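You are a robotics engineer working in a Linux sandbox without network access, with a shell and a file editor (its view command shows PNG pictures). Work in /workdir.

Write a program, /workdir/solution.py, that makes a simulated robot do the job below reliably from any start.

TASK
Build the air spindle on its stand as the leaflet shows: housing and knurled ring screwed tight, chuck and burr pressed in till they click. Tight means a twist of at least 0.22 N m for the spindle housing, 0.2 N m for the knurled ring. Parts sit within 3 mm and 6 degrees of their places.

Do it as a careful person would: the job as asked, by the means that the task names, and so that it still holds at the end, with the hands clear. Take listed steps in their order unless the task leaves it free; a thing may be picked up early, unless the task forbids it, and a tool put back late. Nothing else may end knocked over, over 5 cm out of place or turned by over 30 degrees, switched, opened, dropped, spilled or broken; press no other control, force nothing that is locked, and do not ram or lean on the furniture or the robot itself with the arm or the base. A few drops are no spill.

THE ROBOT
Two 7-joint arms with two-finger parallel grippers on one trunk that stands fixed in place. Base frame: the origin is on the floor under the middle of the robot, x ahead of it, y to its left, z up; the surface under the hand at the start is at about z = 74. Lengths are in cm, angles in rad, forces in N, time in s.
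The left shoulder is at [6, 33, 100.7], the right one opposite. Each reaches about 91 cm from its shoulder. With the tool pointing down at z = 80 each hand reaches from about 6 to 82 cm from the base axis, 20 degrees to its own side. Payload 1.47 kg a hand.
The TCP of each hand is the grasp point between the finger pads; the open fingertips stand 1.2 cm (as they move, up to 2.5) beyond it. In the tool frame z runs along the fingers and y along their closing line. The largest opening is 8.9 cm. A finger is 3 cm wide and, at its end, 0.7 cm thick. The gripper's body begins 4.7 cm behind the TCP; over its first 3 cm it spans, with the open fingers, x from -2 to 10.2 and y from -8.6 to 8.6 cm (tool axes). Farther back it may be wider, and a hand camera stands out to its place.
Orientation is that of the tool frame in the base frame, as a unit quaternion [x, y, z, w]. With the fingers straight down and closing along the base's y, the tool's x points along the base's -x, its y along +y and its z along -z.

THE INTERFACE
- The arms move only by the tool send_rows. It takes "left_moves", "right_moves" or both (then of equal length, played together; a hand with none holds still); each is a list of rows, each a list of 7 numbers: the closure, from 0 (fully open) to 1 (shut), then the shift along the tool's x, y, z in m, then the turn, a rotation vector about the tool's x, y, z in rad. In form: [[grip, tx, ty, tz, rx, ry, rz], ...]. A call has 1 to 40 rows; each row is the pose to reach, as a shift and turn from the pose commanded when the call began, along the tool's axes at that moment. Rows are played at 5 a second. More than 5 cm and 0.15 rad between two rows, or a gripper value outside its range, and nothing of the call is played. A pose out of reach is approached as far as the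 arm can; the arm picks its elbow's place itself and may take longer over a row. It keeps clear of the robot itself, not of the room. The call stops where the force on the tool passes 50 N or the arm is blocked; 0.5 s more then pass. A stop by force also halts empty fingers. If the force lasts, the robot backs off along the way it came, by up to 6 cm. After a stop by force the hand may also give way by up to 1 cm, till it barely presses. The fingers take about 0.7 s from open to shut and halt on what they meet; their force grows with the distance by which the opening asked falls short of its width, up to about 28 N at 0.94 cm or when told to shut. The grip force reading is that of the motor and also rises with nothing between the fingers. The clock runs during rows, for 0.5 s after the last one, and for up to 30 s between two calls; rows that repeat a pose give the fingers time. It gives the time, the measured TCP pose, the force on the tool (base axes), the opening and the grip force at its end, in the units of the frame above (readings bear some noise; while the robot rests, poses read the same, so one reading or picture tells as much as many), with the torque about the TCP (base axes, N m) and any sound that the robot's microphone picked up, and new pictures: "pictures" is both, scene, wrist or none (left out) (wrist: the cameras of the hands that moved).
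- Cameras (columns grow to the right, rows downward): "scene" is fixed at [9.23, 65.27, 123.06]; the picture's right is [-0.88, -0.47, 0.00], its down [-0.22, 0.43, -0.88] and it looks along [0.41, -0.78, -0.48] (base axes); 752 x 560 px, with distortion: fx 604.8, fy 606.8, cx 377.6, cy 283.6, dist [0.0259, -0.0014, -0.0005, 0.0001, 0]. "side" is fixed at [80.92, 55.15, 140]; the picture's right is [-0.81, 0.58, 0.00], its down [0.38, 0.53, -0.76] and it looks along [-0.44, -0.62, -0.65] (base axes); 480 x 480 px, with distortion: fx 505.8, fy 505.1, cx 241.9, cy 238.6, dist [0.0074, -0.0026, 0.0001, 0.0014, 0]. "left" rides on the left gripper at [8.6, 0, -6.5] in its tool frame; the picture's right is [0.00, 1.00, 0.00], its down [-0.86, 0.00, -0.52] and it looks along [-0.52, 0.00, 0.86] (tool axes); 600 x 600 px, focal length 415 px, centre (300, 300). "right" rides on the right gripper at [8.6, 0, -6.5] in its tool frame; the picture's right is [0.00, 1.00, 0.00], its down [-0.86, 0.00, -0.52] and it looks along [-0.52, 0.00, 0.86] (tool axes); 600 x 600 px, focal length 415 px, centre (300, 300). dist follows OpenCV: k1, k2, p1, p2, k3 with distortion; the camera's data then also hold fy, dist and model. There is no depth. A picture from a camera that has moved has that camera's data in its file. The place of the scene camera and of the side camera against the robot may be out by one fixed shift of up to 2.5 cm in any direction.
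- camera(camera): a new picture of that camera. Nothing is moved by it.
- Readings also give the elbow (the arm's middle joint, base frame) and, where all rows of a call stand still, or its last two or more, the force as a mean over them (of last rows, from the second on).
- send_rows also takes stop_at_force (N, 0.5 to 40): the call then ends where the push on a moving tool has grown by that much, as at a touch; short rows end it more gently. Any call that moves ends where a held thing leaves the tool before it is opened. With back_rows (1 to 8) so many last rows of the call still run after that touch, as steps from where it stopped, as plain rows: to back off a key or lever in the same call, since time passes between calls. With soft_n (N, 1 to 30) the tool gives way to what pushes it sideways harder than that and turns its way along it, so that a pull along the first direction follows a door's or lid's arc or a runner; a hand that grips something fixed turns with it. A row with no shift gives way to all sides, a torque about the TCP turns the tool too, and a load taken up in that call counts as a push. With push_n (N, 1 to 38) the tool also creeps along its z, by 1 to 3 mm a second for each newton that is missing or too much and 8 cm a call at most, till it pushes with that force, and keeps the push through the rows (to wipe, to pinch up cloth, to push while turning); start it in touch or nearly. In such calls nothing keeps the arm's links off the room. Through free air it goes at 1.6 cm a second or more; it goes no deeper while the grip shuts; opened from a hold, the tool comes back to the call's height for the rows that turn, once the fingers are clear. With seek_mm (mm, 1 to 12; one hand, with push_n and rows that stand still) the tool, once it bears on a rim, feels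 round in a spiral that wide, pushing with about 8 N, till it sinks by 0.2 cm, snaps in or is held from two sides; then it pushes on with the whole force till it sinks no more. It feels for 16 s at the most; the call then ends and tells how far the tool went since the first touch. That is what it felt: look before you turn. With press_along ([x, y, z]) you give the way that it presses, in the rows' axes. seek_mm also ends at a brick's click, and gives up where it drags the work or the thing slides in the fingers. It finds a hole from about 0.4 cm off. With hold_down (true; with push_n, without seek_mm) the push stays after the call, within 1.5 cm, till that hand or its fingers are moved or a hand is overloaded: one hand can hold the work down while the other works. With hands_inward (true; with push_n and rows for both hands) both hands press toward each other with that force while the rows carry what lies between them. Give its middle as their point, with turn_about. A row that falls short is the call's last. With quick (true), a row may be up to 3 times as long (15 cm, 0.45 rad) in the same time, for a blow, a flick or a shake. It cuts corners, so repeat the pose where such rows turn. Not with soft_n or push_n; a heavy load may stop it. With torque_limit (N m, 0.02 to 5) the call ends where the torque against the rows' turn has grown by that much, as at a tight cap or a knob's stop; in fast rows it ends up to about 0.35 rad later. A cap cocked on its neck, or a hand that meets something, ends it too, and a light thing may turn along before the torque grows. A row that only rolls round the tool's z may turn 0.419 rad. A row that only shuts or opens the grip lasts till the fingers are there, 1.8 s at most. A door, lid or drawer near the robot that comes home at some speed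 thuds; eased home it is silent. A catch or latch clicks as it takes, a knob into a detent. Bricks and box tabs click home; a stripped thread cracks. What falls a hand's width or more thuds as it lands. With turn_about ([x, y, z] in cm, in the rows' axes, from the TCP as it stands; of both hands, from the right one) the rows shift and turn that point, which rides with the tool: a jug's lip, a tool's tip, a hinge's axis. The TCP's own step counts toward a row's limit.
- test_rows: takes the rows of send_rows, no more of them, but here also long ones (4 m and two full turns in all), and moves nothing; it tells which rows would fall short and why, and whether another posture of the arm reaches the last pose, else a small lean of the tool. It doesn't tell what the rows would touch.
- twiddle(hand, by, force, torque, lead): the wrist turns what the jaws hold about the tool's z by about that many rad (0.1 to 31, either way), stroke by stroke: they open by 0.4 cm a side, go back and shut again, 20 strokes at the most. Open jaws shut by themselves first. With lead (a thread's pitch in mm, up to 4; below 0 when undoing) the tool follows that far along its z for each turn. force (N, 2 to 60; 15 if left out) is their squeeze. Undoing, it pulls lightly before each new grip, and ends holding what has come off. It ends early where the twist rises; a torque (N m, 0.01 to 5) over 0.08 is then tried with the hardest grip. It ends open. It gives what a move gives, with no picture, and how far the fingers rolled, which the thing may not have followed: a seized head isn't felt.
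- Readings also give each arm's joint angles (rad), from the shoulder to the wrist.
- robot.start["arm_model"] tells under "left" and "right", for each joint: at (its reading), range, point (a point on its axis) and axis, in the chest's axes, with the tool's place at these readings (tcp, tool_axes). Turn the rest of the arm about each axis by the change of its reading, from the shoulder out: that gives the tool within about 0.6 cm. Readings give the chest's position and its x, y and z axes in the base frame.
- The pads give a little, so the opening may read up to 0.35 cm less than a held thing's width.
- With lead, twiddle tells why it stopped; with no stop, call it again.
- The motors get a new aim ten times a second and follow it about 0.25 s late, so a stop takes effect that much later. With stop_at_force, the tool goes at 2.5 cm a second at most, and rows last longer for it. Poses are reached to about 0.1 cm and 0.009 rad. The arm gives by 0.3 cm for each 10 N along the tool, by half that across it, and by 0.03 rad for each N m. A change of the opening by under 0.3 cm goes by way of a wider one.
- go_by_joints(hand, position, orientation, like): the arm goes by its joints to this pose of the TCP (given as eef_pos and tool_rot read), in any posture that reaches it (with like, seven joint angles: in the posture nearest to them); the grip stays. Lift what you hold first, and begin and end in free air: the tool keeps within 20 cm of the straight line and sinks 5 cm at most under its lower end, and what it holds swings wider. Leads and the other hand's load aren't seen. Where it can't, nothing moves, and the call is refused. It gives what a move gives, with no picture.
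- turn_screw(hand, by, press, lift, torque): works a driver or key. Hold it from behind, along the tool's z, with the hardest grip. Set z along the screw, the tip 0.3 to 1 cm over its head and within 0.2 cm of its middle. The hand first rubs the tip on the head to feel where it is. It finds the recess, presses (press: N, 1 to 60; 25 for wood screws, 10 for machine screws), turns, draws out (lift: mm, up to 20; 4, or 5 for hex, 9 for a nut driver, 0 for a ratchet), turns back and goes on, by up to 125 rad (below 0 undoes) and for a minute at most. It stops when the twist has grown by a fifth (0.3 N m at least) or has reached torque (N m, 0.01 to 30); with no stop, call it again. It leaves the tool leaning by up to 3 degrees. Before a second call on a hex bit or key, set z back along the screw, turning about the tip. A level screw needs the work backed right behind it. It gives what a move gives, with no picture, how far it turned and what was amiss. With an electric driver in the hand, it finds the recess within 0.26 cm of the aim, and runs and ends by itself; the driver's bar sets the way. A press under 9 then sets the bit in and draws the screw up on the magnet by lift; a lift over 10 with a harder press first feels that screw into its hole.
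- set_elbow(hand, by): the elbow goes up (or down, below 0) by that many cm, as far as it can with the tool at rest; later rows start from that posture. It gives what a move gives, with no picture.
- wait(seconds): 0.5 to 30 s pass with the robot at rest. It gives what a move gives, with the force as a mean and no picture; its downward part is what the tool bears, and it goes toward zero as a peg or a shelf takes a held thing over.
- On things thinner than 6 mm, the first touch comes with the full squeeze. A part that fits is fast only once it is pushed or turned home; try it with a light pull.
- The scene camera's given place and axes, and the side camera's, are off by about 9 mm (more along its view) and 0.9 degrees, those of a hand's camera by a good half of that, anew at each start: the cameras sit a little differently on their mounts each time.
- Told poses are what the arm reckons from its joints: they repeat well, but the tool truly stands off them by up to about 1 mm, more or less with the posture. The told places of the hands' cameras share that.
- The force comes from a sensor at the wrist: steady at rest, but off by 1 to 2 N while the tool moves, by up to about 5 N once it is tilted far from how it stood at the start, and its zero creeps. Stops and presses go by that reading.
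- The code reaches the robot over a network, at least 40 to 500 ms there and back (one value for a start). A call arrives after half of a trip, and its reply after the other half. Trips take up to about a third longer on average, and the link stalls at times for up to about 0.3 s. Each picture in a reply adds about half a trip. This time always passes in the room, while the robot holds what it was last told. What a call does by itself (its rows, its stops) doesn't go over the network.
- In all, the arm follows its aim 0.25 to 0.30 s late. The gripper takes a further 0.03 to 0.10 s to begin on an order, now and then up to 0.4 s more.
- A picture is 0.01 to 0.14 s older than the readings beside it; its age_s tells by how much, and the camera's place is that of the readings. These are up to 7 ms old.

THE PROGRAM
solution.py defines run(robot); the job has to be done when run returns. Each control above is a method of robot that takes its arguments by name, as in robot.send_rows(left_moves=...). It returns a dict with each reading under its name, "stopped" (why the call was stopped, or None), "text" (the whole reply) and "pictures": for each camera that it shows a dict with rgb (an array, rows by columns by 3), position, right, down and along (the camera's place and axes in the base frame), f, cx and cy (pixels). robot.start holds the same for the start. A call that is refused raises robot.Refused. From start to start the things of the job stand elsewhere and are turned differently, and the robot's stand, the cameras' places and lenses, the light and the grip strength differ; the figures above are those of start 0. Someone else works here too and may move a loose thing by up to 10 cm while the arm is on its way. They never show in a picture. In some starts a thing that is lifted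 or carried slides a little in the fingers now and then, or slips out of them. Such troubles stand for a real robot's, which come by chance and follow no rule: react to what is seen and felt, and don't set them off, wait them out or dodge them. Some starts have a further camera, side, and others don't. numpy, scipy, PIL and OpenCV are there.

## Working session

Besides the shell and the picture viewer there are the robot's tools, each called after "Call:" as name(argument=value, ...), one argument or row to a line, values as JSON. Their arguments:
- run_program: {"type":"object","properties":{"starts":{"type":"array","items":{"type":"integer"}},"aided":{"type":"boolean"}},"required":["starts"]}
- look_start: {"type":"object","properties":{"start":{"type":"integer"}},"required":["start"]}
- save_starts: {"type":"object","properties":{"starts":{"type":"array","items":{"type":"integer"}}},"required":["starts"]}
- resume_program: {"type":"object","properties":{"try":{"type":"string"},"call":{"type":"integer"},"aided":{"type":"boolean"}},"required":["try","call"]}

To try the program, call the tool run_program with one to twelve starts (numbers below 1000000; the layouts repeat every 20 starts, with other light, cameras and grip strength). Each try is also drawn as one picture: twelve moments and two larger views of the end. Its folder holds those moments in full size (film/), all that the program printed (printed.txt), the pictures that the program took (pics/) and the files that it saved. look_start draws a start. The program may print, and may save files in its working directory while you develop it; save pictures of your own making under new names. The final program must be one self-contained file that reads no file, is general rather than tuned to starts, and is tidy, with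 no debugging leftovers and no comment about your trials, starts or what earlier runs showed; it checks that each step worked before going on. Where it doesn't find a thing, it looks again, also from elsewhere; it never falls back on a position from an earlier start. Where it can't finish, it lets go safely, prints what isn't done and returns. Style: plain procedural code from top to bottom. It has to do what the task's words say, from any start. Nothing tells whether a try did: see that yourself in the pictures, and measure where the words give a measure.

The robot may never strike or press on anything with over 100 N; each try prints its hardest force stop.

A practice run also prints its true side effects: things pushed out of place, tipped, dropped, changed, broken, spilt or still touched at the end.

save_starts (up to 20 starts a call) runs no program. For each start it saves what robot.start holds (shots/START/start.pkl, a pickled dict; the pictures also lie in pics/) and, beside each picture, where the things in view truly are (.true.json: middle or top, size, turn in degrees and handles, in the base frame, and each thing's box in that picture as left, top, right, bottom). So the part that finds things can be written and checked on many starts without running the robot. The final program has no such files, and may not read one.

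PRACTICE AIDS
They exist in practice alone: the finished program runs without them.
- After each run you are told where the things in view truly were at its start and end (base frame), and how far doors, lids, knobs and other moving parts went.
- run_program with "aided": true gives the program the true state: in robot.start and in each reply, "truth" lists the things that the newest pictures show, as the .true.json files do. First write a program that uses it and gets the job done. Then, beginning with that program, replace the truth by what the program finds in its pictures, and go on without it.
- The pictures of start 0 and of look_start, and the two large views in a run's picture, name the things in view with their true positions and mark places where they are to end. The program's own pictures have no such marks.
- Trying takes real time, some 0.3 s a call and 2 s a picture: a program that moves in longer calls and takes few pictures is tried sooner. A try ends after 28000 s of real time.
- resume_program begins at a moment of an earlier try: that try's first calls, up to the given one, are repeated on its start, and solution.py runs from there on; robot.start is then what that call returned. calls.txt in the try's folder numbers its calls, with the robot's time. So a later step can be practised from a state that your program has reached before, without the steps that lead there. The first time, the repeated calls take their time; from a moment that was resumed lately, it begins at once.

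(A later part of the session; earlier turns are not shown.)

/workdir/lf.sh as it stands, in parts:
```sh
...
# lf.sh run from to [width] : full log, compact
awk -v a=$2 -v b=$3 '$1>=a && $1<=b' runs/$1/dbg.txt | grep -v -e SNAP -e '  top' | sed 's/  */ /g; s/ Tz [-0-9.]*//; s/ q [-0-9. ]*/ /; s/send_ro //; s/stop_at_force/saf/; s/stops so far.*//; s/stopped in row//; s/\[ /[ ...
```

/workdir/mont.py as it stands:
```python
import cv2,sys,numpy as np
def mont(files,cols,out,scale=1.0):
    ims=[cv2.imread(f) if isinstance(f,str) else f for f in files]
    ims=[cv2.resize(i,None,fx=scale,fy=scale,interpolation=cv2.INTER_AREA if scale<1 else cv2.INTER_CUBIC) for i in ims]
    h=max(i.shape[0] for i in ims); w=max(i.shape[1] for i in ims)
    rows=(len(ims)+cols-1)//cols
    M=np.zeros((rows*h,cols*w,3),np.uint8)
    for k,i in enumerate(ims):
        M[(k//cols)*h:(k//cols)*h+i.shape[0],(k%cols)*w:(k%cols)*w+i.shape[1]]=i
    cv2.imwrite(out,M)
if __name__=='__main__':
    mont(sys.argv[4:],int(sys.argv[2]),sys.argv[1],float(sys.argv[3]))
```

Call:
run_program(
  starts=[61,63,45,49,51,52,53,54,95,58,46,47],
  aided=true,
)

```text
start 61: the program ran to its end; ended at 1085 s after 416 calls; force stops 0; side effects: none; picture: runs/019_start61/film.png
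truly, at the start (base frame, cm): float piston middle [48.1, 5.4, 76.2], turned -22.0 degrees; fibre vane middle [38.5, -5.6, 76.7], turned 0.0 degrees; float piston middle [57.2, 5.4, 75.0], turned 58.0 degrees; fibre vane middle [38.5, -9.2, 76.7], turned 0.0 degrees; float piston middle [33.6, 14.8, 76.1], turned -37.0 degrees; fibre vane middle [38.5, -12.8, 76.7], turned 0.0 degrees; float piston middle [31.5, 31.9, 75.0], turned 168.0 degrees; fibre vane middle [38.5, -16.4, 76.7], turned 0.0 degrees; bronze end plate middle [60.6, 36.7, 75.4], turned 39.0 degrees; red end plate middle [35.1, 13.9, 74.5], turned 81.0 degrees; ball bearing middle [61.3, 27.5, 74.4], turned -54.0 degrees; ball bearing middle [45.3, 25.2, 74.4], turned 66.0 degrees; slotted rotor middle [53.3, -28.1, 77.7], turned -112.0 degrees; motor liner middle [63.0, 8.4, 76.3], turned -46.0 degrees; spindle nose middle [57.9, -21.0, 77.3], turned -138.0 degrees; rubber bellows middle [46.2, -18.3, 75.2], turned -31.0 degrees
truly, at the end (base frame, cm): fibre vane middle [51.9, 8.9, 83.1], turned 174.0 degrees; float piston middle [51.8, 7.7, 79.0], turned 58.0 degrees; fibre vane middle [50.7, 10.2, 83.1], turned -96.0 degrees; float piston middle [49.2, 7.7, 79.0], turned -34.0 degrees; fibre vane middle [50.4, 7.7, 83.1], turned 85.0 degrees; float piston middle [51.7, 10.3, 79.0], turned 168.0 degrees; fibre vane middle [49.4, 9.1, 83.1], turned -8.0 degrees; bronze end plate middle [50.5, 9.0, 79.7], turned -21.0 degrees; red end plate middle [50.5, 9.0, 85.6], turned 82.0 degrees; ball bearing middle [50.6, 9.0, 86.1], turned -105.0 degrees; ball bearing middle [50.5, 9.0, 80.7], turned 47.0 degrees; slotted rotor middle [50.6, 9.0, 84.0], turned -96.0 degrees; motor liner middle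 [50.5, 9.0, 83.1], turned -44.0 degrees; spindle nose middle [50.5, 9.0, 90.4], turned -108.0 degrees; rubber bellows middle [50.5, 9.0, 89.0], turned -12.0 degrees; spindle housing middle [50.5, 9.0, 82.9], turned 158.0 degrees
Setback at the piston: test drop
Setback at the bronze plate: test drop
Setback at the bearing: test drop
Setback at the nose: test drop
Setback at the bellows: test drop
Setback at the ring: test drop
Setback at the burr: test drop
The spindle is built.

start 63: the program ran to its end; ended at 1000 s after 435 calls; force stops 0; side effects: none; picture: runs/019_start63/film.png
truly, at the start (base frame, cm): float piston middle [73.8, 7.2, 75.0], turned -63.0 degrees; fibre vane middle [43.5, -20.6, 76.7], turned 0.0 degrees; float piston middle [49.2, -3.7, 74.4], turned -116.0 degrees; fibre vane middle [43.5, -24.2, 76.7], turned 0.0 degrees; float piston middle [46.3, -21.8, 75.0], turned 46.0 degrees; fibre vane middle [43.5, -27.8, 76.7], turned 0.0 degrees; float piston middle [49.2, 14.6, 75.0], turned 174.0 degrees; fibre vane middle [43.5, -31.4, 76.7], turned 0.0 degrees; bronze end plate middle [39.0, -1.4, 75.4], turned -131.0 degrees; red end plate middle [59.8, 5.2, 74.5], turned -5.0 degrees; ball bearing middle [52.4, 6.7, 74.4], turned -110.0 degrees; ball bearing middle [72.2, 15.0, 74.4], turned -86.0 degrees; slotted rotor middle [36.5, -24.5, 77.7], turned 126.0 degrees; motor liner middle [58.5, 18.8, 76.3], turned -94.0 degrees; spindle nose middle [58.6, -19.7, 77.3], turned 108.0 degrees; rubber bellows middle [43.0, -43.1, 75.2], turned 159.0 degrees
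truly, at the end (base frame, cm): float piston middle [56.8, -7.3, 79.0], turned -108.0 degrees; fibre vane middle [56.7, -6.4, 83.1], turned 164.0 degrees; float piston middle [54.2, -4.7, 79.0], turned -132.0 degrees; fibre vane middle [55.1, -7.2, 83.1], turned 70.0 degrees; float piston middle [54.2, -7.2, 79.0], turned 54.0 degrees; fibre vane middle [55.8, -4.9, 83.1], turned -107.0 degrees; float piston middle [56.8, -4.7, 79.0], turned 174.0 degrees; fibre vane middle [54.3, -5.7, 83.1], turned -20.0 degrees; bronze end plate middle [55.5, -6.0, 79.7], turned -123.0 degrees; red end plate middle [55.5, -6.0, 85.6], turned -19.0 degrees; ball bearing middle [55.5, -6.0, 80.7], turned -119.0 degrees; ball bearing middle [55.5, -6.0, 86.1], turned -115.0 degrees; slotted rotor middle [55.5, -6.0, 84.0], turned 162.0 degrees; motor liner middle [55.5, -6.0, 83.1], turned -122.0 degrees; spindle nose middle [55.5, -6.0, 90.4], turned 115.0 degrees; rubber bellows middle [55.5, -5.9, 89.0], turned -170.0 degrees
Setback at the bronze plate: test drop
Setback at the bearing: test drop
Setback at the liner: stopped in row 14 (left hand): the held thing left the tool; the commanded pose is now the measured one
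Setback at the bellows: test drop
Setback at the ring: test drop
The spindle is built.

start 45: the program ran to its end; ended at 1126 s after 491 calls; force stops 0; side effects: none; picture: runs/019_start45/film.png
truly, at the start (base frame, cm): float piston middle [42.0, 30.7, 75.0], turned -39.0 degrees; fibre vane middle [33.5, -20.6, 76.7], turned 0.0 degrees; float piston middle [24.5, -3.2, 75.0], turned -96.0 degrees; fibre vane middle [33.5, -24.2, 76.7], turned 0.0 degrees; float piston middle [54.2, -10.0, 75.0], turned 136.0 degrees; fibre vane middle [33.5, -27.8, 76.7], turned 0.0 degrees; float piston middle [35.8, 3.8, 75.0], turned -114.0 degrees; fibre vane middle [33.5, -31.4, 76.7], turned 0.0 degrees; bronze end plate middle [30.4, -8.9, 75.4], turned -174.0 degrees; red end plate middle [59.9, -18.4, 74.5], turned -73.0 degrees; ball bearing middle [51.3, 11.4, 74.4], turned -165.0 degrees; ball bearing middle [47.4, 22.0, 74.4], turned -91.0 degrees; slotted rotor middle [58.2, -3.2, 77.7], turned 136.0 degrees; motor liner middle [44.1, 8.9, 76.3], turned 28.0 degrees; spindle nose middle [60.4, -9.4, 77.3], turned 19.0 degrees; rubber bellows middle [48.2, -18.0, 75.2], turned 54.0 degrees
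truly, at the end (base frame, cm): float piston middle [46.8, -4.7, 79.0], turned -55.0 degrees; fibre vane middle [45.7, -4.8, 83.1], turned -100.0 degrees; float piston middle [46.8, -7.3, 79.0], turned 78.0 degrees; fibre vane middle [46.7, -6.2, 83.1], turned 169.0 degrees; float piston middle [44.2, -4.7, 79.0], turned -179.0 degrees; fibre vane middle [45.3, -7.2, 83.1], turned 80.0 degrees; float piston middle [44.2, -7.3, 79.0], turned -124.0 degrees; fibre vane middle [44.3, -5.8, 83.1], turned -9.0 degrees; bronze end plate middle [45.5, -6.0, 79.7], turned -135.0 degrees; red end plate middle [45.5, -6.0, 85.6], turned -44.0 degrees; ball bearing middle [45.5, -6.0, 86.1], turned 177.0 degrees; ball bearing middle [45.5, -6.0, 80.7], turned -130.0 degrees; slotted rotor middle [45.5, -6.0, 84.0], turned 170.0 degrees; motor liner middle [45.5, -5.9, 83.1], turned 14.0 degrees; spindle nose middle [45.5, -6.0, 90.4], turned 18.0 degrees; rubber bellows middle [45.5, -6.0, 89.0], turned 46.0 degrees
Setback at the piston: test drop
Setback at the piston: stopped in row 10 (right hand): the held thing left the tool; the commanded pose is now the measured one
Setback at the bronze plate: test drop
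Setback at the rotor: test drop
Setback at the vane: test drop
Setback at the vane: row 1 steps farther than a row can; nothing moved
Setback at the housing: the housing has slid down in the fingers
Setback at the nose: test drop
Setback at the chuck: test drop
The spindle is built.

start 49: the program ran to its end; ended at 1683 s after 607 calls; force stops 0; side effects: none; picture: runs/019_start49/film.png
truly, at the start (base frame, cm): float piston middle [59.5, -6.0, 75.0], turned -171.0 degrees; fibre vane middle [38.5, -15.6, 76.7], turned 0.0 degrees; float piston middle [63.2, 20.7, 75.0], turned 3.0 degrees; fibre vane middle [38.5, -19.2, 76.7], turned 0.0 degrees; float piston middle [38.2, 7.9, 75.0], turned 146.0 degrees; fibre vane middle [38.5, -22.8, 76.7], turned 0.0 degrees; float piston middle [33.1, 22.8, 75.8], turned -85.0 degrees; fibre vane middle [38.5, -26.4, 76.7], turned 0.0 degrees; bronze end plate middle [48.2, 10.1, 75.4], turned -134.0 degrees; red end plate middle [30.8, 6.4, 74.5], turned -7.0 degrees; ball bearing middle [32.6, 23.2, 74.4], turned 78.0 degrees; ball bearing middle [52.9, 21.7, 74.4], turned 56.0 degrees; slotted rotor middle [51.0, -30.6, 77.7], turned -58.0 degrees; motor liner middle [49.6, 38.0, 76.3], turned -5.0 degrees; spindle nose middle [48.3, -16.4, 77.3], turned 71.0 degrees; rubber bellows middle [46.3, -41.3, 75.2], turned -96.0 degrees
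truly, at the end (base frame, cm): float piston middle [49.2, 0.3, 79.0], turned 73.0 degrees; fibre vane middle [50.2, -2.5, 83.1], turned -102.0 degrees; float piston middle [49.2, -2.3, 79.0], turned -28.0 degrees; fibre vane middle [51.8, -1.4, 83.1], turned -11.0 degrees; float piston middle [51.8, -2.3, 79.0], turned 146.0 degrees; fibre vane middle [50.7, 0.0, 83.1], turned -101.0 degrees; float piston middle [51.8, 0.3, 79.0], turned -80.0 degrees; fibre vane middle [49.2, -0.9, 83.1], turned -10.0 degrees; bronze end plate middle [50.5, -1.1, 79.7], turned -148.0 degrees; red end plate middle [50.4, -1.1, 85.6], turned 11.0 degrees; ball bearing middle [50.5, -1.1, 80.7], turned 43.0 degrees; ball bearing middle [50.4, -1.1, 86.1], turned 25.0 degrees; slotted rotor middle [50.5, -1.1, 84.0], turned -11.0 degrees; motor liner middle [50.4, -1.1, 83.1], turned -29.0 degrees; spindle nose middle [48.3, -16.4, 77.3], turned 71.0 degrees; rubber bellows middle [46.3, -41.3, 75.2], turned -96.0 degrees
Setback at the piston: test drop
Setback at the rotor: stopped in row 16 (right hand): the held thing left the tool; the commanded pose is now the measured one
Setback at the liner: test drop
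Setback at the housing: parts have come off the work
Setback at the bronze plate: the bearing is nowhere to be seen
Setback at the bronze plate: the red plate is nowhere to be seen
Setback at the bronze plate: the vane is nowhere to be seen
Setback at the bronze plate: the vane is nowhere to be seen
Setback at the bronze plate: the vane is nowhere to be seen
Setback at the bronze plate: the vane is nowhere to be seen
Setback at the bronze plate: the liner is nowhere to be seen
Setback at the bronze plate: the rotor is nowhere to be seen
Setback at the bronze plate: the bearing is nowhere to be seen
Not built in: bronze plate, bearing, rotor, liner, vane, vane, vane, vane, red plate, bearing, housing, nose, bellows, ring, chuck, burr

start 51: the program ran to its end; ended at 923 s after 413 calls; force stops 0; side effects: none; picture: runs/019_start51/film.png
truly, at the start (base frame, cm): float piston middle [68.0, 4.0, 75.0], turned -71.0 degrees; fibre vane middle [43.5, -20.6, 76.7], turned 0.0 degrees; float piston middle [64.6, -3.3, 75.0], turned -148.0 degrees; fibre vane middle [43.5, -24.2, 76.7], turned 0.0 degrees; float piston middle [49.2, 7.7, 75.0], turned 122.0 degrees; fibre vane middle [43.5, -27.8, 76.7], turned 0.0 degrees; float piston middle [70.8, -5.4, 75.0], turned 171.0 degrees; fibre vane middle [43.5, -31.4, 76.7], turned 0.0 degrees; bronze end plate middle [39.3, 28.0, 75.4], turned -149.0 degrees; red end plate middle [51.6, -21.8, 74.5], turned 138.0 degrees; ball bearing middle [39.2, -19.2, 74.4], turned 132.0 degrees; ball bearing middle [44.7, 1.3, 74.4], turned -36.0 degrees; slotted rotor middle [61.9, -30.5, 77.7], turned 141.0 degrees; motor liner middle [61.6, 13.5, 76.3], turned 6.0 degrees; spindle nose middle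 [44.3, -8.8, 77.3], turned -43.0 degrees; rubber bellows middle [58.7, -43.9, 75.2], turned 24.0 degrees
truly, at the end (base frame, cm): float piston middle [54.2, -7.3, 79.0], turned -79.0 degrees; fibre vane middle [55.9, -4.8, 83.1], turned -106.0 degrees; float piston middle [54.2, -4.7, 79.0], turned -94.0 degrees; fibre vane middle [56.9, -6.4, 83.1], turned -16.0 degrees; float piston middle [56.8, -4.7, 79.0], turned 139.0 degrees; fibre vane middle [55.2, -7.3, 83.1], turned 73.0 degrees; float piston middle [56.8, -7.2, 79.0], turned 156.0 degrees; fibre vane middle [54.4, -5.6, 83.1], turned -15.0 degrees; bronze end plate middle [55.5, -6.0, 79.7], turned -179.0 degrees; red end plate middle [55.5, -6.0, 85.6], turned 139.0 degrees; ball bearing middle [55.5, -6.0, 86.1], turned 131.0 degrees; ball bearing middle [55.5, -5.9, 80.7], turned -41.0 degrees; slotted rotor middle [55.5, -5.9, 84.0], turned 163.0 degrees; motor liner middle [55.5, -6.0, 83.1], turned -24.0 degrees; spindle nose middle [55.5, -6.0, 90.4], turned -46.0 degrees; rubber bellows middle [55.5, -5.9, 89.0], turned 63.0 degrees
Setback at the piston: test drop
Setback at the vane: test drop
Setback at the housing: test drop
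Setback at the burr: test drop
The spindle is built.

start 52: the program ran to its end; ended at 1678 s after 644 calls; force stops 2, the hardest at 50 N; side effects: none; picture: runs/019_start52/film.png
truly, at the start (base frame, cm): float piston middle [39.7, 25.2, 75.0], turned -29.0 degrees; fibre vane middle [33.5, -20.6, 76.7], turned 0.0 degrees; float piston middle [25.1, 10.7, 75.0], turned 32.0 degrees; fibre vane middle [33.5, -24.2, 76.7], turned 0.0 degrees; float piston middle [53.9, 29.7, 75.0], turned 179.0 degrees; fibre vane middle [33.5, -27.8, 76.7], turned 0.0 degrees; float piston middle [26.4, 17.8, 75.0], turned -95.0 degrees; fibre vane middle [33.5, -31.4, 76.7], turned 0.0 degrees; bronze end plate middle [58.9, 4.1, 75.4], turned 101.0 degrees; red end plate middle [42.7, 7.2, 74.5], turned 164.0 degrees; ball bearing middle [26.2, -4.3, 74.4], turned -159.0 degrees; ball bearing middle [47.1, -19.6, 74.4], turned -142.0 degrees; slotted rotor middle [49.8, 2.9, 77.7], turned -178.0 degrees; motor liner middle [34.0, -0.3, 76.3], turned 108.0 degrees; spindle nose middle [34.6, -39.9, 77.3], turned -143.0 degrees; rubber bellows middle [27.5, -14.5, 75.2], turned 153.0 degrees
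truly, at the end (base frame, cm): float piston middle [44.3, -4.7, 79.0], turned -55.0 degrees; fibre vane middle [46.8, -6.2, 83.1], turned 171.0 degrees; float piston middle [44.3, -7.3, 79.0], turned 34.0 degrees; fibre vane middle [45.4, -7.1, 83.1], turned 82.0 degrees; fibre vane middle [45.8, -4.7, 83.1], turned -99.0 degrees; float piston middle [46.7, -4.7, 79.0], turned -80.0 degrees; fibre vane middle [44.4, -5.8, 83.1], turned -9.0 degrees; bronze end plate middle [45.5, -6.0, 79.7], turned 94.0 degrees; red end plate middle [45.5, -6.0, 85.6], turned 149.0 degrees; ball bearing middle [45.6, -6.0, 80.7], turned -142.0 degrees; ball bearing middle [45.6, -6.0, 86.1], turned -129.0 degrees; slotted rotor middle [45.6, -6.0, 84.0], turned 170.0 degrees; motor liner middle [45.5, -6.0, 83.1], turned 78.0 degrees; spindle nose middle [45.5, -6.0, 90.4], turned -136.0 degrees; rubber bellows middle [45.5, -6.0, 89.0], turned 152.0 degrees; spindle housing middle [45.5, -6.0, 82.9], turned -89.0 degrees
Setback at the bronze plate: test drop
Setback at the nose: stopped in row 8 (right hand): the held thing left the tool; the commanded pose is now the measured one
Setback at the chuck: test drop
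Setback at the burr: test drop
Setback at the burr: stopped in row 16 (right hand): the force on the tool passed its limit at 50 N (the readings are from after the stop); the commanded pose is now the measured one
Setback at the burr: stopped in row 12 (right hand): the force on the tool passed its limit at 50 N (the readings are from after the stop); the commanded pose is now the measured one
Setback at the burr: stopped in row 10 (left hand): the held thing left the tool; the commanded pose is now the measured one
Setback at the burr: stopped in row 7 (left hand): the held thing left the tool; the commanded pose is now the measured one
The spindle is built.

start 53: the program ran to its end; ended at 1156 s after 455 calls; force stops 0; side effects: none; picture: runs/019_start53/film.png
truly, at the start (base frame, cm): float piston middle [27.8, 22.5, 75.0], turned 128.0 degrees; fibre vane middle [33.5, -15.6, 76.7], turned 0.0 degrees; float piston middle [31.7, 2.2, 75.0], turned 147.0 degrees; fibre vane middle [33.5, -19.2, 76.7], turned 0.0 degrees; float piston middle [61.1, 14.2, 75.0], turned -86.0 degrees; fibre vane middle [33.5, -22.8, 76.7], turned 0.0 degrees; float piston middle [34.9, 8.7, 75.0], turned 1.0 degrees; fibre vane middle [33.5, -26.4, 76.7], turned 0.0 degrees; bronze end plate middle [54.9, 9.2, 75.4], turned -5.0 degrees; red end plate middle [35.9, -6.4, 74.5], turned 85.0 degrees; ball bearing middle [33.4, 34.8, 74.4], turned -54.0 degrees; ball bearing middle [39.3, 10.1, 74.4], turned 147.0 degrees; slotted rotor middle [60.5, -8.8, 77.7], turned 92.0 degrees; motor liner middle [57.1, 0.0, 76.3], turned -14.0 degrees; spindle nose middle [44.1, -13.3, 77.3], turned -23.0 degrees; rubber bellows middle [55.9, -33.9, 75.2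], turned -25.0 degrees
truly, at the end (base frame, cm): float piston middle [46.7, 0.3, 79.0], turned 144.0 degrees; fibre vane middle [46.9, -1.1, 83.1], turned 177.0 degrees; float piston middle [46.8, -2.3, 79.0], turned 103.0 degrees; fibre vane middle [45.6, 0.2, 83.1], turned -93.0 degrees; float piston middle [44.2, -2.3, 79.0], turned -101.0 degrees; fibre vane middle [45.4, -2.1, 83.1], turned 86.0 degrees; float piston middle [44.2, 0.3, 79.0], turned 7.0 degrees; fibre vane middle [44.4, -0.9, 83.1], turned -3.0 degrees; bronze end plate middle [45.5, -1.0, 79.7], turned -20.0 degrees; red end plate middle [45.5, -1.0, 85.6], turned 86.0 degrees; ball bearing middle [45.5, -1.0, 80.7], turned -104.0 degrees; ball bearing middle [45.5, -1.0, 86.1], turned 143.0 degrees; slotted rotor middle [45.5, -1.0, 84.0], turned 176.0 degrees; motor liner middle [45.5, -1.0, 83.1], turned -94.0 degrees; spindle nose middle [45.5, -1.0, 90.4], turned 13.0 degrees; rubber bellows middle [45.5, -1.0, 89.0], turned 18.0 degrees
Setback at the rotor: test drop
Setback at the liner: test drop
Setback at the housing: test drop
Setback at the housing: the arm fell short of its goal
Setback at the nose: test drop
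Setback at the ring: test drop
The spindle is built.

start 54: the program ran to its end; ended at 3026 s after 943 calls; force stops 0; side effects: none; picture: runs/019_start54/film.png
truly, at the start (base frame, cm): float piston middle [60.7, 15.3, 75.0], turned -74.0 degrees; fibre vane middle [33.5, -20.6, 76.7], turned 0.0 degrees; float piston middle [33.6, -3.2, 75.0], turned 47.0 degrees; fibre vane middle [33.5, -24.2, 76.7], turned 0.0 degrees; float piston middle [65.2, 20.3, 75.0], turned -33.0 degrees; fibre vane middle [33.5, -27.8, 76.7], turned 0.0 degrees; float piston middle [48.6, 21.2, 75.0], turned -177.0 degrees; fibre vane middle [33.5, -31.4, 76.7], turned 0.0 degrees; bronze end plate middle [39.9, -21.2, 75.4], turned -3.0 degrees; red end plate middle [60.6, -7.5, 74.5], turned -150.0 degrees; ball bearing middle [34.4, -10.8, 74.4], turned 150.0 degrees; ball bearing middle [37.9, 27.4, 74.4], turned -66.0 degrees; slotted rotor middle [54.2, 2.6, 77.7], turned 75.0 degrees; motor liner middle [42.6, 8.4, 76.3], turned 117.0 degrees; spindle nose middle [37.9, -29.6, 77.3], turned 90.0 degrees; rubber bellows middle [47.2, -25.8, 75.2], turned -163.0 degrees
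truly, at the end (base frame, cm): float piston middle [44.3, -7.2, 79.0], turned -103.0 degrees; fibre vane middle [46.4, -20.5, 75.5], turned 174.0 degrees; float piston middle [46.8, -7.3, 79.0], turned 11.0 degrees; fibre vane middle [44.7, -20.3, 75.5], turned -6.0 degrees; float piston middle [44.2, -4.7, 79.0], turned -59.0 degrees; fibre vane middle [46.4, -20.5, 77.2], turned 173.0 degrees; float piston middle [46.8, -4.7, 79.0], turned -176.0 degrees; fibre vane middle [44.7, -20.3, 77.2], turned -6.0 degrees; bronze end plate middle [45.5, -6.0, 79.7], turned 0.0 degrees; red end plate middle [45.3, -22.8, 76.4], turned 173.0 degrees; ball bearing middle [45.1, -24.1, 76.4], turned 176.0 degrees; ball bearing middle [45.5, -6.0, 80.7], turned -135.0 degrees; slotted rotor middle [45.4, -21.2, 76.4], turned -7.0 degrees; motor liner middle [45.6, -19.6, 76.5], turned 174.0 degrees; spindle nose middle [37.9, -29.6, 77.3], turned 90.0 degrees; rubber bellows middle [47.2, -25.8, 75.2], turned -163.0 degrees
Setback at the bronze plate: test drop
Setback at the bearing: stopped in row 8 (left hand): the held thing left the tool; the commanded pose is now the measured one
Setback at the bearing: test drop
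Setback at the housing: parts have come off the work
Setback at the bronze plate: the arm fell short of its goal
Setback at the bronze plate: the vane is nowhere to be seen
Setback at the bronze plate: the vane is nowhere to be seen
Setback at the bronze plate: the vane is nowhere to be seen
Setback at the bronze plate: the vane is nowhere to be seen
Setback at the bronze plate: the rotor is nowhere to be seen
Setback at the bronze plate: the bearing is nowhere to be seen
Setback at the rotor: the rotor is nowhere to be seen
Setback at the rotor: the rotor is nowhere to be seen
Setback at the rotor: the rotor is nowhere to be seen
Setback at the rotor: the rotor is nowhere to be seen
Setback at the rotor: the rotor is nowhere to be seen
Setback at the rotor: the rotor is nowhere to be seen
Setback at the rotor: the rotor is nowhere to be seen
Setback at the rotor: the rotor is nowhere to be seen
Setback at the rotor: the rotor is nowhere to be seen
Setback at the rotor: the rotor is nowhere to be seen
Not built in: rotor, liner, vane, vane, vane, vane, red plate, bearing, housing, nose, bellows, ring, chuck, burr

start 95: the program ran to its end; ended at 1460 s after 491 calls; force stops 0; side effects: none; picture: runs/019_start95/film.png
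truly, at the start (base frame, cm): float piston middle [57.6, 24.2, 75.0], turned -131.0 degrees; fibre vane middle [53.5, -20.6, 76.7], turned 0.0 degrees; float piston middle [60.0, -16.1, 75.0], turned 56.0 degrees; fibre vane middle [53.5, -24.2, 76.7], turned 0.0 degrees; float piston middle [76.1, 7.9, 75.0], turned -27.0 degrees; fibre vane middle [53.5, -27.8, 76.7], turned 0.0 degrees; float piston middle [79.8, 5.9, 75.0], turned 18.0 degrees; fibre vane middle [53.5, -31.4, 76.7], turned 0.0 degrees; bronze end plate middle [77.0, -5.1, 75.4], turned -168.0 degrees; red end plate middle [51.9, -41.2, 74.5], turned -165.0 degrees; ball bearing middle [61.1, 5.1, 74.4], turned -46.0 degrees; ball bearing middle [74.0, 13.3, 74.4], turned -92.0 degrees; slotted rotor middle [62.3, -22.0, 77.7], turned 131.0 degrees; motor liner middle [51.6, 1.9, 76.3], turned 150.0 degrees; spindle nose middle [81.3, -30.3, 77.3], turned 33.0 degrees; rubber bellows middle [72.7, -33.7, 75.2], turned 151.0 degrees
truly, at the end (base frame, cm): float piston middle [64.2, -4.7, 79.0], turned -119.0 degrees; fibre vane middle [66.7, -6.4, 83.1], turned 161.0 degrees; float piston middle [66.8, -7.3, 79.0], turned 42.0 degrees; fibre vane middle [65.1, -7.2, 83.1], turned 69.0 degrees; float piston middle [64.2, -7.2, 79.0], turned -57.0 degrees; fibre vane middle [66.0, -4.6, 83.1], turned -112.0 degrees; float piston middle [66.8, -4.7, 79.0], turned -12.0 degrees; fibre vane middle [64.5, -5.5, 83.1], turned -22.0 degrees; bronze end plate middle [65.5, -5.9, 79.7], turned -168.0 degrees; red end plate middle [65.5, -5.9, 85.6], turned -133.0 degrees; ball bearing middle [65.6, -5.9, 80.7], turned -45.0 degrees; ball bearing middle [65.5, -5.9, 86.1], turned -122.0 degrees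; slotted rotor middle [65.5, -5.9, 84.0], turned -21.0 degrees; motor liner middle [65.5, -5.9, 83.1], turned 151.0 degrees; spindle nose middle [65.5, -5.9, 90.4], turned -82.0 degrees; rubber bellows middle [65.5, -5.9, 89.0], turned 175.0 degrees
Setback at the rotor: test drop
Setback at the vane: test drop
Setback at the red plate: test drop
Setback at the nose: test drop
Setback at the chuck: the arm fell short of its goal
The spindle is built.

start 58: the program ran to its end; ended at 969 s after 422 calls; force stops 0; side effects: none; picture: runs/019_start58/film.png
truly, at the start (base frame, cm): float piston middle [31.4, 11.3, 75.0], turned 2.0 degrees; fibre vane middle [38.5, -20.6, 76.7], turned 0.0 degrees; float piston middle [45.1, -21.9, 75.0], turned 141.0 degrees; fibre vane middle [38.5, -24.2, 76.7], turned 0.0 degrees; float piston middle [52.2, -21.2, 75.6], turned -175.0 degrees; fibre vane middle [38.5, -27.8, 76.7], turned 0.0 degrees; float piston middle [56.9, 29.9, 75.0], turned -138.0 degrees; fibre vane middle [38.5, -31.4, 76.7], turned 0.0 degrees; bronze end plate middle [46.7, 10.0, 75.4], turned 93.0 degrees; red end plate middle [51.7, -20.8, 74.5], turned -81.0 degrees; ball bearing middle [57.9, 34.3, 74.4], turned -132.0 degrees; ball bearing middle [60.3, -1.2, 74.4], turned 64.0 degrees; slotted rotor middle [29.3, -11.9, 77.7], turned -173.0 degrees; motor liner middle [39.4, 0.3, 76.3], turned 153.0 degrees; spindle nose middle [37.1, -7.6, 77.3], turned 66.0 degrees; rubber bellows middle [58.7, -34.6, 75.2], turned 96.0 degrees
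truly, at the end (base frame, cm): float piston middle [51.8, -4.7, 79.0], turned 11.0 degrees; fibre vane middle [51.7, -6.2, 83.1], turned 166.0 degrees; float piston middle [51.8, -7.2, 79.0], turned 125.0 degrees; fibre vane middle [50.3, -7.1, 83.1], turned 77.0 degrees; float piston middle [49.2, -7.2, 79.0], turned -161.0 degrees; fibre vane middle [50.8, -4.8, 83.1], turned -104.0 degrees; fibre vane middle [49.3, -5.7, 83.1], turned -13.0 degrees; bronze end plate middle [50.5, -6.0, 79.7], turned 78.0 degrees; red end plate middle [50.5, -6.0, 85.6], turned -51.0 degrees; ball bearing middle [50.5, -6.0, 80.7], turned -175.0 degrees; ball bearing middle [50.5, -5.9, 86.1], turned 23.0 degrees; slotted rotor middle [50.5, -6.0, 84.0], turned 166.0 degrees; motor liner middle [50.5, -6.0, 83.1], turned 141.0 degrees; spindle nose middle [50.5, -6.0, 90.4], turned -68.0 degrees; rubber bellows middle [50.5, -6.0, 89.0], turned 115.0 degrees; spindle housing middle [50.5, -6.0, 82.9], turned -95.0 degrees
Setback at the bearing: test drop
Setback at the housing: test drop
Setback at the nose: test drop
Setback at the bellows: test drop
Setback at the ring: test drop
The spindle is built.

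start 46: the program ran to its end; ended at 1240 s after 455 calls; force stops 0; side effects: none; picture: runs/019_start46/film.png
truly, at the start (base frame, cm): float piston middle [38.2, 1.8, 75.0], turned -162.0 degrees; fibre vane middle [38.5, -15.6, 76.7], turned 0.0 degrees; float piston middle [54.2, 17.1, 75.0], turned 164.0 degrees; fibre vane middle [38.5, -19.2, 76.7], turned 0.0 degrees; float piston middle [58.2, -7.5, 75.0], turned 142.0 degrees; fibre vane middle [38.5, -22.8, 76.7], turned 0.0 degrees; float piston middle [43.8, 6.5, 75.0], turned -161.0 degrees; fibre vane middle [38.5, -26.4, 76.7], turned 0.0 degrees; bronze end plate middle [61.2, 8.4, 75.4], turned -141.0 degrees; red end plate middle [36.5, -4.5, 74.5], turned -67.0 degrees; ball bearing middle [41.9, 33.7, 74.4], turned 49.0 degrees; ball bearing middle [28.4, 11.1, 74.4], turned -48.0 degrees; slotted rotor middle [32.9, -21.5, 77.7], turned -64.0 degrees; motor liner middle [62.0, 27.0, 76.3], turned 16.0 degrees; spindle nose middle [54.3, -30.1, 77.3], turned 152.0 degrees; rubber bellows middle [46.4, -10.6, 75.2], turned -65.0 degrees
truly, at the end (base frame, cm): float piston middle [51.8, 0.3, 79.0], turned -127.0 degrees; fibre vane middle [51.7, -1.3, 83.1], turned 168.0 degrees; float piston middle [49.2, 0.3, 79.0], turned 147.0 degrees; fibre vane middle [50.8, 0.1, 83.1], turned -100.0 degrees; float piston middle [51.8, -2.3, 79.0], turned 156.0 degrees; fibre vane middle [50.2, -2.2, 83.1], turned 79.0 degrees; float piston middle [49.2, -2.3, 79.0], turned 151.0 degrees; fibre vane middle [49.4, -0.8, 83.1], turned -11.0 degrees; bronze end plate middle [50.5, -1.0, 79.7], turned -157.0 degrees; red end plate middle [50.5, -1.0, 85.6], turned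 -66.0 degrees; ball bearing middle [50.5, -1.0, 86.1], turned 3.0 degrees; ball bearing middle [50.5, -1.0, 80.7], turned -44.0 degrees; slotted rotor middle [50.5, -1.0, 84.0], turned -101.0 degrees; motor liner middle [50.5, -1.0, 83.1], turned -30.0 degrees; spindle nose middle [50.5, -1.0, 90.4], turned 73.0 degrees; rubber bellows middle [50.5, -1.0, 89.0], turned -63.0 degrees
Setback at the nose: test drop
Setback at the nose: the nose is nowhere to be seen
Setback at the bellows: test drop
Setback at the burr: test drop
The spindle is built.

start 47: the program ran to its end; ended at 2003 s after 619 calls; force stops 0; side effects: none; picture: runs/019_start47/film.png
truly, at the start (base frame, cm): float piston middle [56.4, 3.1, 75.0], turned -166.0 degrees; fibre vane middle [38.5, -20.6, 76.7], turned 0.0 degrees; float piston middle [57.8, 11.0, 75.0], turned -130.0 degrees; fibre vane middle [38.5, -24.2, 76.7], turned 0.0 degrees; float piston middle [60.7, 18.2, 75.0], turned -131.0 degrees; fibre vane middle [38.5, -27.8, 76.7], turned 0.0 degrees; float piston middle [31.5, -7.3, 75.0], turned -51.0 degrees; fibre vane middle [38.5, -31.4, 76.7], turned 0.0 degrees; bronze end plate middle [39.7, -3.4, 75.4], turned -5.0 degrees; red end plate middle [65.8, -24.5, 74.5], turned -90.0 degrees; ball bearing middle [37.8, -12.7, 74.4], turned -95.0 degrees; ball bearing middle [58.1, 29.6, 74.4], turned -47.0 degrees; slotted rotor middle [43.3, -26.4, 77.7], turned -99.0 degrees; motor liner middle [32.7, 29.1, 76.3], turned -154.0 degrees; spindle nose middle [51.8, 4.3, 77.3], turned 107.0 degrees; rubber bellows middle [32.2, -23.3, 75.2], turned -107.0 degrees
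truly, at the end (base frame, cm): float piston middle [49.2, -4.7, 79.0], turned -135.0 degrees; fibre vane middle [51.7, -6.3, 83.1], turned -14.0 degrees; float piston middle [51.8, -4.7, 79.0], turned -130.0 degrees; fibre vane middle [50.2, -7.2, 83.1], turned 73.0 degrees; float piston middle [49.2, -7.3, 79.0], turned -169.0 degrees; fibre vane middle [49.3, -5.6, 83.1], turned -14.0 degrees; float piston middle [51.7, -7.3, 79.0], turned -101.0 degrees; fibre vane middle [50.8, -4.8, 83.1], turned -104.0 degrees; bronze end plate middle [50.5, -6.0, 79.7], turned 176.0 degrees; red end plate middle [50.5, -6.0, 85.6], turned -77.0 degrees; ball bearing middle [50.5, -6.0, 80.7], turned -97.0 degrees; ball bearing middle [50.6, -6.0, 86.1], turned -77.0 degrees; slotted rotor middle [50.5, -6.0, 84.0], turned -105.0 degrees; motor liner middle [50.5, -6.0, 83.1], turned 164.0 degrees; spindle nose middle [50.5, -6.0, 90.4], turned 87.0 degrees; rubber bellows middle [50.5, -6.0, 89.0], turned -92.0 degrees
Setback at the bronze plate: test drop
Setback at the rotor: test drop
Setback at the rotor: stopped in row 10 (right hand): the held thing left the tool; the commanded pose is now the measured one
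Setback at the liner: test drop
Setback at the vane: test drop
Setback at the burr: test drop
The spindle is built.
```

```bash
cd /workdir; grep -n -B12 -A3 "GONE bearing from" runs/019_start49/dbg.txt | sed 's/  */ /g; s/ Tz [-0-9.]*//; s/ q [-0-9. ]*/ /' | cut -c1-170 | head -40; grep "GONE" runs/019_start49/dbg.txt | cut -c1-120; echo; grep -n -B14 -A1 "GONE bearing from" runs/019_start54/dbg.txt | sed 's/  */ /g; s/ Tz [-0-9.]*//; s/ q [-0-9. ]*/ /' | cut -c1-170 | head -30;  grep "GONE" runs/019_start54/dbg.txt | cut -c1-120; cat ov.py
```

```text
505- 515.1 PICK housing left seen [59.81 30. 74.01] [ 0.09 -0.06 -0. ] up 1.00 score 0.61 share 0.64
506- 515.1 #287 send_ro l 6 {'stop_at_force': 5} [59.86, 30.08, 81.72] F [0.1, -0.2, 0.4] gap 7.35 
507- 518.0 #288 send_ro l 1 [59.85, 30.08, 81.75] F [-0.7, 0.4, 0.9] gap 5.83 
508- 519.3 #289 pic
509- 519.3 gap 5.83 grip [0.03 0.04 7.72] -> [ 0.01 -0.01 7.72] 0.53
510- 519.3 # SNAP 289 cpu 46
511- 519.3 #290 send_ro l 29 [50.59, -1.04, 97.32] F [-0.9, 3.1, 7.3] gap 5.8 
512- 526.5 #291 pic
513- 526.5 inhand [-0.03 -0. 0. ] 0.07, moved 0.55
514- 526.5 SLID? housing [-1.27 0. 2.22] [ -0. -19.9] 0.07>0.55
515- 526.5 work [-0.11 0.04] 0.37
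516- 526.5 top [ 0.01 -0. ] 0.22
517: 526.5 GONE bearing from the work [np.float64(0.26143790849673204)]
518- 526.5 GONE red plate from the work [np.float64(0.2037735849056604)]
519- 526.5 GONE vane from the work [np.float64(0.21584699453551912)]
520- 526.5 GONE vane from the work [np.float64(0.21584699453551912)]
521- 526.5 GONE vane from the work [np.float64(0.21525885558583105)]
522- 526.5 GONE vane from the work [np.float64(0.21525885558583105)]
523- 526.5 GONE liner from the work [np.float64(0.21525885558583105)]
524- 526.5 GONE rotor from the work [np.float64(0.276)]
525: 526.5 GONE bearing from the work [np.float64(0.21904761904761905)]
526- 526.5 GONE bronze plate from the work [np.float64(0.27906976744186046)]
527- 526.5 TROUBLE parts have come off the work
528- 526.5 #292 wait r 0 {'seconds': 0.5} [31.97, -52.03, 98.0] F [-0.1, -0.1, -0.1] gap 1.08 
 206.4 GONE bronze plate [48.03 10.07 75.32]
 526.5 GONE bearing from the work [np.float64(0.26143790849673204)]
 526.5 GONE red plate from the work [np.float64(0.2037735849056604)]
 526.5 GONE vane from the work [np.float64(0.21584699453551912)]
 526.5 GONE vane from the work [np.float64(0.21584699453551912)]
 526.5 GONE vane from the work [np.float64(0.21525885558583105)]
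 526.5 GONE vane from the work [np.float64(0.21525885558583105)]
 526.5 GONE liner from the work [np.float64(0.21525885558583105)]
 526.5 GONE rotor from the work [np.float64(0.276)]
 526.5 GONE bearing from the work [np.float64(0.21904761904761905)]
 526.5 GONE bronze plate from the work [np.float64(0.27906976744186046)]

467- 491.9 #263 send_ro l 10 [53.24, 31.18, 86.32] F [-0.2, -0.2, -0.1] gap 7.41 
468- 494.6 #264 pic
469- 494.6 PICK housing left seen [53.34 31.08 73.98] [ 0.07 -0.13 0. ] up 1.00 score 0.47 share 0.58
470- 494.6 #265 send_ro l 6 {'stop_at_force': 5} [53.44, 31.18, 81.72] F [0.2, -0.6, -0.2] gap 7.41 
471- 497.4 #266 send_ro l 1 [53.42, 31.18, 81.74] F [-0.5, -0.6, 0.1] gap 5.89 
472- 498.6 #267 pic
473- 498.6 gap 5.89 grip [0.04 0.06 7.72] -> [-0.01 -0.01 7.72] 0.47
474- 498.6 # SNAP 267 cpu 49
475- 498.6 #268 send_ro l 33 [45.47, -6.16, 97.38] F [-1.0, 2.6, 8.8] gap 5.89 
476- 506.6 #269 pic
477- 506.6 inhand [-0.1 0. -0. ] 0.07, moved 0.42
478- 506.6 SLID? housing [-1.45 0. 2.53] [ -0. -10.5] 0.07>0.42
479- 506.6 work [-0.08 0.12] 0.37
480- 506.6 top [-0. 0.01] 0.19
481: 506.6 GONE bearing from the work [np.float64(0.2897196261682243)]
482- 506.6 GONE red plate from the work [np.float64(0.15137614678899083)]
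483- 506.6 GONE vane from the work [np.float64(0.1884498480243161)]
484- 506.6 GONE vane from the work [np.float64(0.1884498480243161)]
485- 506.6 GONE vane from the work [np.float64(0.1884498480243161)]
486- 506.6 GONE vane from the work [np.float64(0.1884498480243161)]
487- 506.6 GONE liner from the work [np.float64(0.18787878787878787)]
488- 506.6 GONE rotor from the work [np.float64(0.2736842105263158)]
489: 506.6 GONE bearing from the work [np.float64(0.14150943396226415)]
490- 506.6 GONE bronze plate from the work [np.float64(0.25925925925925924)]
 506.6 GONE bearing from the work [np.float64(0.2897196261682243)]
 506.6 GONE red plate from the work [np.float64(0.15137614678899083)]
 506.6 GONE vane from the work [np.float64(0.1884498480243161)]
 506.6 GONE vane from the work [np.float64(0.1884498480243161)]
 506.6 GONE vane from the work [np.float64(0.1884498480243161)]
 506.6 GONE vane from the work [np.float64(0.1884498480243161)]
 506.6 GONE liner from the work [np.float64(0.18787878787878787)]
 506.6 GONE rotor from the work [np.float64(0.2736842105263158)]
 506.6 GONE bearing from the work [np.float64(0.14150943396226415)]
 506.6 GONE bronze plate from the work [np.float64(0.25925925925925924)]
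# ov.py cols size run:n[:x0,y0,x1,y1] ... -> v/a.png, the known things drawn over the picture
from off import *
def load(run,n):
    n=int(n)
    while not os.path.exists(f'runs/{run}/st/{n}.pkl'): n-=1
    h,g,p,st,tr=pic(f'runs/{run}/st/{n}.pkl'); restore(st); v=make_view(h,p,g); tool[h]=v['tool']; readings[h+'_finger_gap']=g; v['truth']=tr; return v
if __name__=='__main__':
    ims=[]; size=int(sys.argv[2])
    for a in sys.argv[3:]:
        run,n,*b=a.split(':'); v=load(run,n); x0,y0,x1,y1=map(int,b[0].split(',')) if b else (0,0,600,600)
        th=[in_hand(v['hand'])] if v['hand'] in held else [dict(kind=STEPS[len(built)][0],pose=open_seats()[0])]
        k=size/(x1-x0); im=overlay(v,th+[t for t in fixtures+loose+built if t['kind']!='leaflet'],k)[int(y0*k):,int(x0*k):][:size,:size].copy(); cv2.putText(im,a,(4,16),0,.5,(0,255,255),1); ims.append(im)
    mont(ims,int(sys.argv[1]),'v/a.png')
```

```bash
cd /workdir; rm -f v/a.png; python3 ov.py 2 500 019_start49:289 019_start49:291 019_start54:267 019_start54:269; cat off.py | head -50
```

```text
import os; os.environ["OMP_NUM_THREADS"]=os.environ["OPENBLAS_NUM_THREADS"]="1"
import glob,pickle,time,sys,json
from mont import mont
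for f in sorted(glob.glob('/workdir/src/[0-8]*.py')): exec(compile(open(f).read(),f,'exec'))
def dbg(*a): print(*a)
np.set_printoptions(precision=2,suppress=True,linewidth=180)
N={'float piston':'piston','bronze end plate':'bronze plate','red end plate':'red plate','ball bearing':'bearing','slotted rotor':'rotor','motor liner':'liner','spindle nose':'nose','rubber bellows':'bellows','fibre vane':'vane'}
def overlay(v,things,scale=1,crop=None,size=None,others=None):
    im=np.clip(v['image'][...,::-1],0,255).astype(np.uint8); lo=np.zeros(2)
    if crop is not None:
        uv=project(v,apply(things[0]['pose'],box_corners(*bounds(things[0]['kind'])))); c=(uv.min(0)+uv.max(0))/2; r=int((uv.max(0)-uv.min(0)).max()/2+crop); lo=(c-r).astype(int)
        im=cv2.getRectSubPix(im,(2*r+1,2*r+1),tuple(float(x) for x in lo+r))
    if size: scale=size/im.shape[0]
    im=cv2.resize(im,None,fx=scale,fy=scale,interpolation=cv2.INTER_CUBIC)
    for i,t in enumerate(things):
        uv=project(v,seen_outline(t,camera_of(v)[:3,3],things if others is None else others,0.12)[:,:3]); uv=uv[sample(v['free'],uv,False)>0]
        for u in ((uv-lo+.5)*scale-.5)[::1 if im.shape[0]>150 else 4]: cv2.circle(im,tuple(int(c*16) for c in u),8 if im.shape[0]>150 else 1,(0,255,0) if i==0 or crop is None else (255,255,0),-1,cv2.LINE_AA,4)
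    return im
def pic(f):
    h,g,p,st,tr=pickle.load(open(f,'rb')); p=dict(p); p['rgb']=cv2.imdecode(p['rgb'],1); return h,g,p,st,tr
def restore(st):
    for k,v in st.items():
        g=globals()[k]; g.clear(); (g.update if isinstance(g,dict) else g.extend)(v)
def startpic(d,h):
    p=json.load(open(f'{d}/pics/000_{h}.json')); p['rgb']=cv2.imread(f'{d}/pics/000_{h}.png')[...,::-1]; return p
def pics(d): return sorted(glob.glob(d+'/st/[0-9]*.pkl'),key=lambda f:int(f.split('/')[-1][:-4]))
def uncache():
    for f in (section_of,rims_of,skin_of,resting_poses): f.cache_clear()
def pfit(cases,kind,prof,p0,spread,iters=(6,4,3,2,2,1.5),psp=0.3):
    """cases: list of (thing, views, others). prof(p)->profile. Joint fit of the profile and the poses."""
    p=np.array(p0,float); n=len(p); things=[dict(c[0]) for c in cases]
    for reach in iters:
        SHAPES[kind]['profile']=prof(p); uncache(); P0=np.array(prof(p),float); dP=[(np.array(prof(p+1e-4*e),float)-P0)/1e-4 for e in np.eye(n)]
        J=[];O=[];S=[]
        for ci,(t,(_,views,others)) in enumerate(zip(things,cases)):
            for v in views:
                pts=seen_outline(t,camera_of(v)[:3,3],others,0.08); uv=project(v,pts[:,:3]); ok=sample(v['free'],uv,False)>0; pts=pts[ok]; uv=uv[ok]
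                if len(pts)<5: continue
                nr=unit(project(v,pts[:,:3]+.01*pts[:,3:])-uv)[:,::-1]*(1,-1)
                loc=apply(inverse(t['pose']),pts[:,:3]); rz=np.stack([np.hypot(loc[:,0],loc[:,1]),loc[:,2]],1)
                a=P0[:-1];d=P0[1:]-a; s=np.clip(((rz[:,None]-a)*d).sum(2)/np.maximum((d*d).sum(1),1e-9),0,1); k=norm(a+s[...,None]*d-rz[:,None],axis=2).argmin(1); s=s[np.arange(len(k)),k][:,None]
                j=np.zeros((len(pts),n+6*len(cases))); rad=unit(loc*(1,1,0))
                for i in range(n):
                    q=dP[i][k]*(1-s)+dP[i][k+1]*s; j[:,i]=((project(v,apply(t['pose'],loc+1e-4*(rad*q[:,:1]+q[:,1:]*(0,0,1))))-uv)*nr).sum(1)/1e-4
                m=middle_of(t)
                for i,e in enumerate(np.eye(6)): j[:,n+6*ci+i]=((project(v,apply(nudge(1e-4*e),pts[:,:3]-m)+m)-uv)*nr).sum(1)/1e-4
                o,st=edges_across(v,uv,nr,reach); J.append(j);O.append(o);S.append(st/v['edge_floor'])
        J,O,S=map(np.concatenate,(J,O,S)); tr=np.where(S>1,S/(S+3),0); ch=np.zeros(J.shape[1]); r=np.arange(len(J)); sp=np.r_[[psp]*n,np.tile(np.maximum(spread,1e-5),len(cases))]
        for w in np.geomspace(reach*.8,max(.25*reach,.6),5):
            W=tr/(1+((O-(J@ch)[:,None])/w)**2)**2; c=W.argmax(1); ww=W[r,c]/(2*w)**2; H=J.T@(ww[:,None]*J)+np.diag(sp**-2); ch=np.linalg.solve(H,J.T@(ww*O[r,c]))
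```

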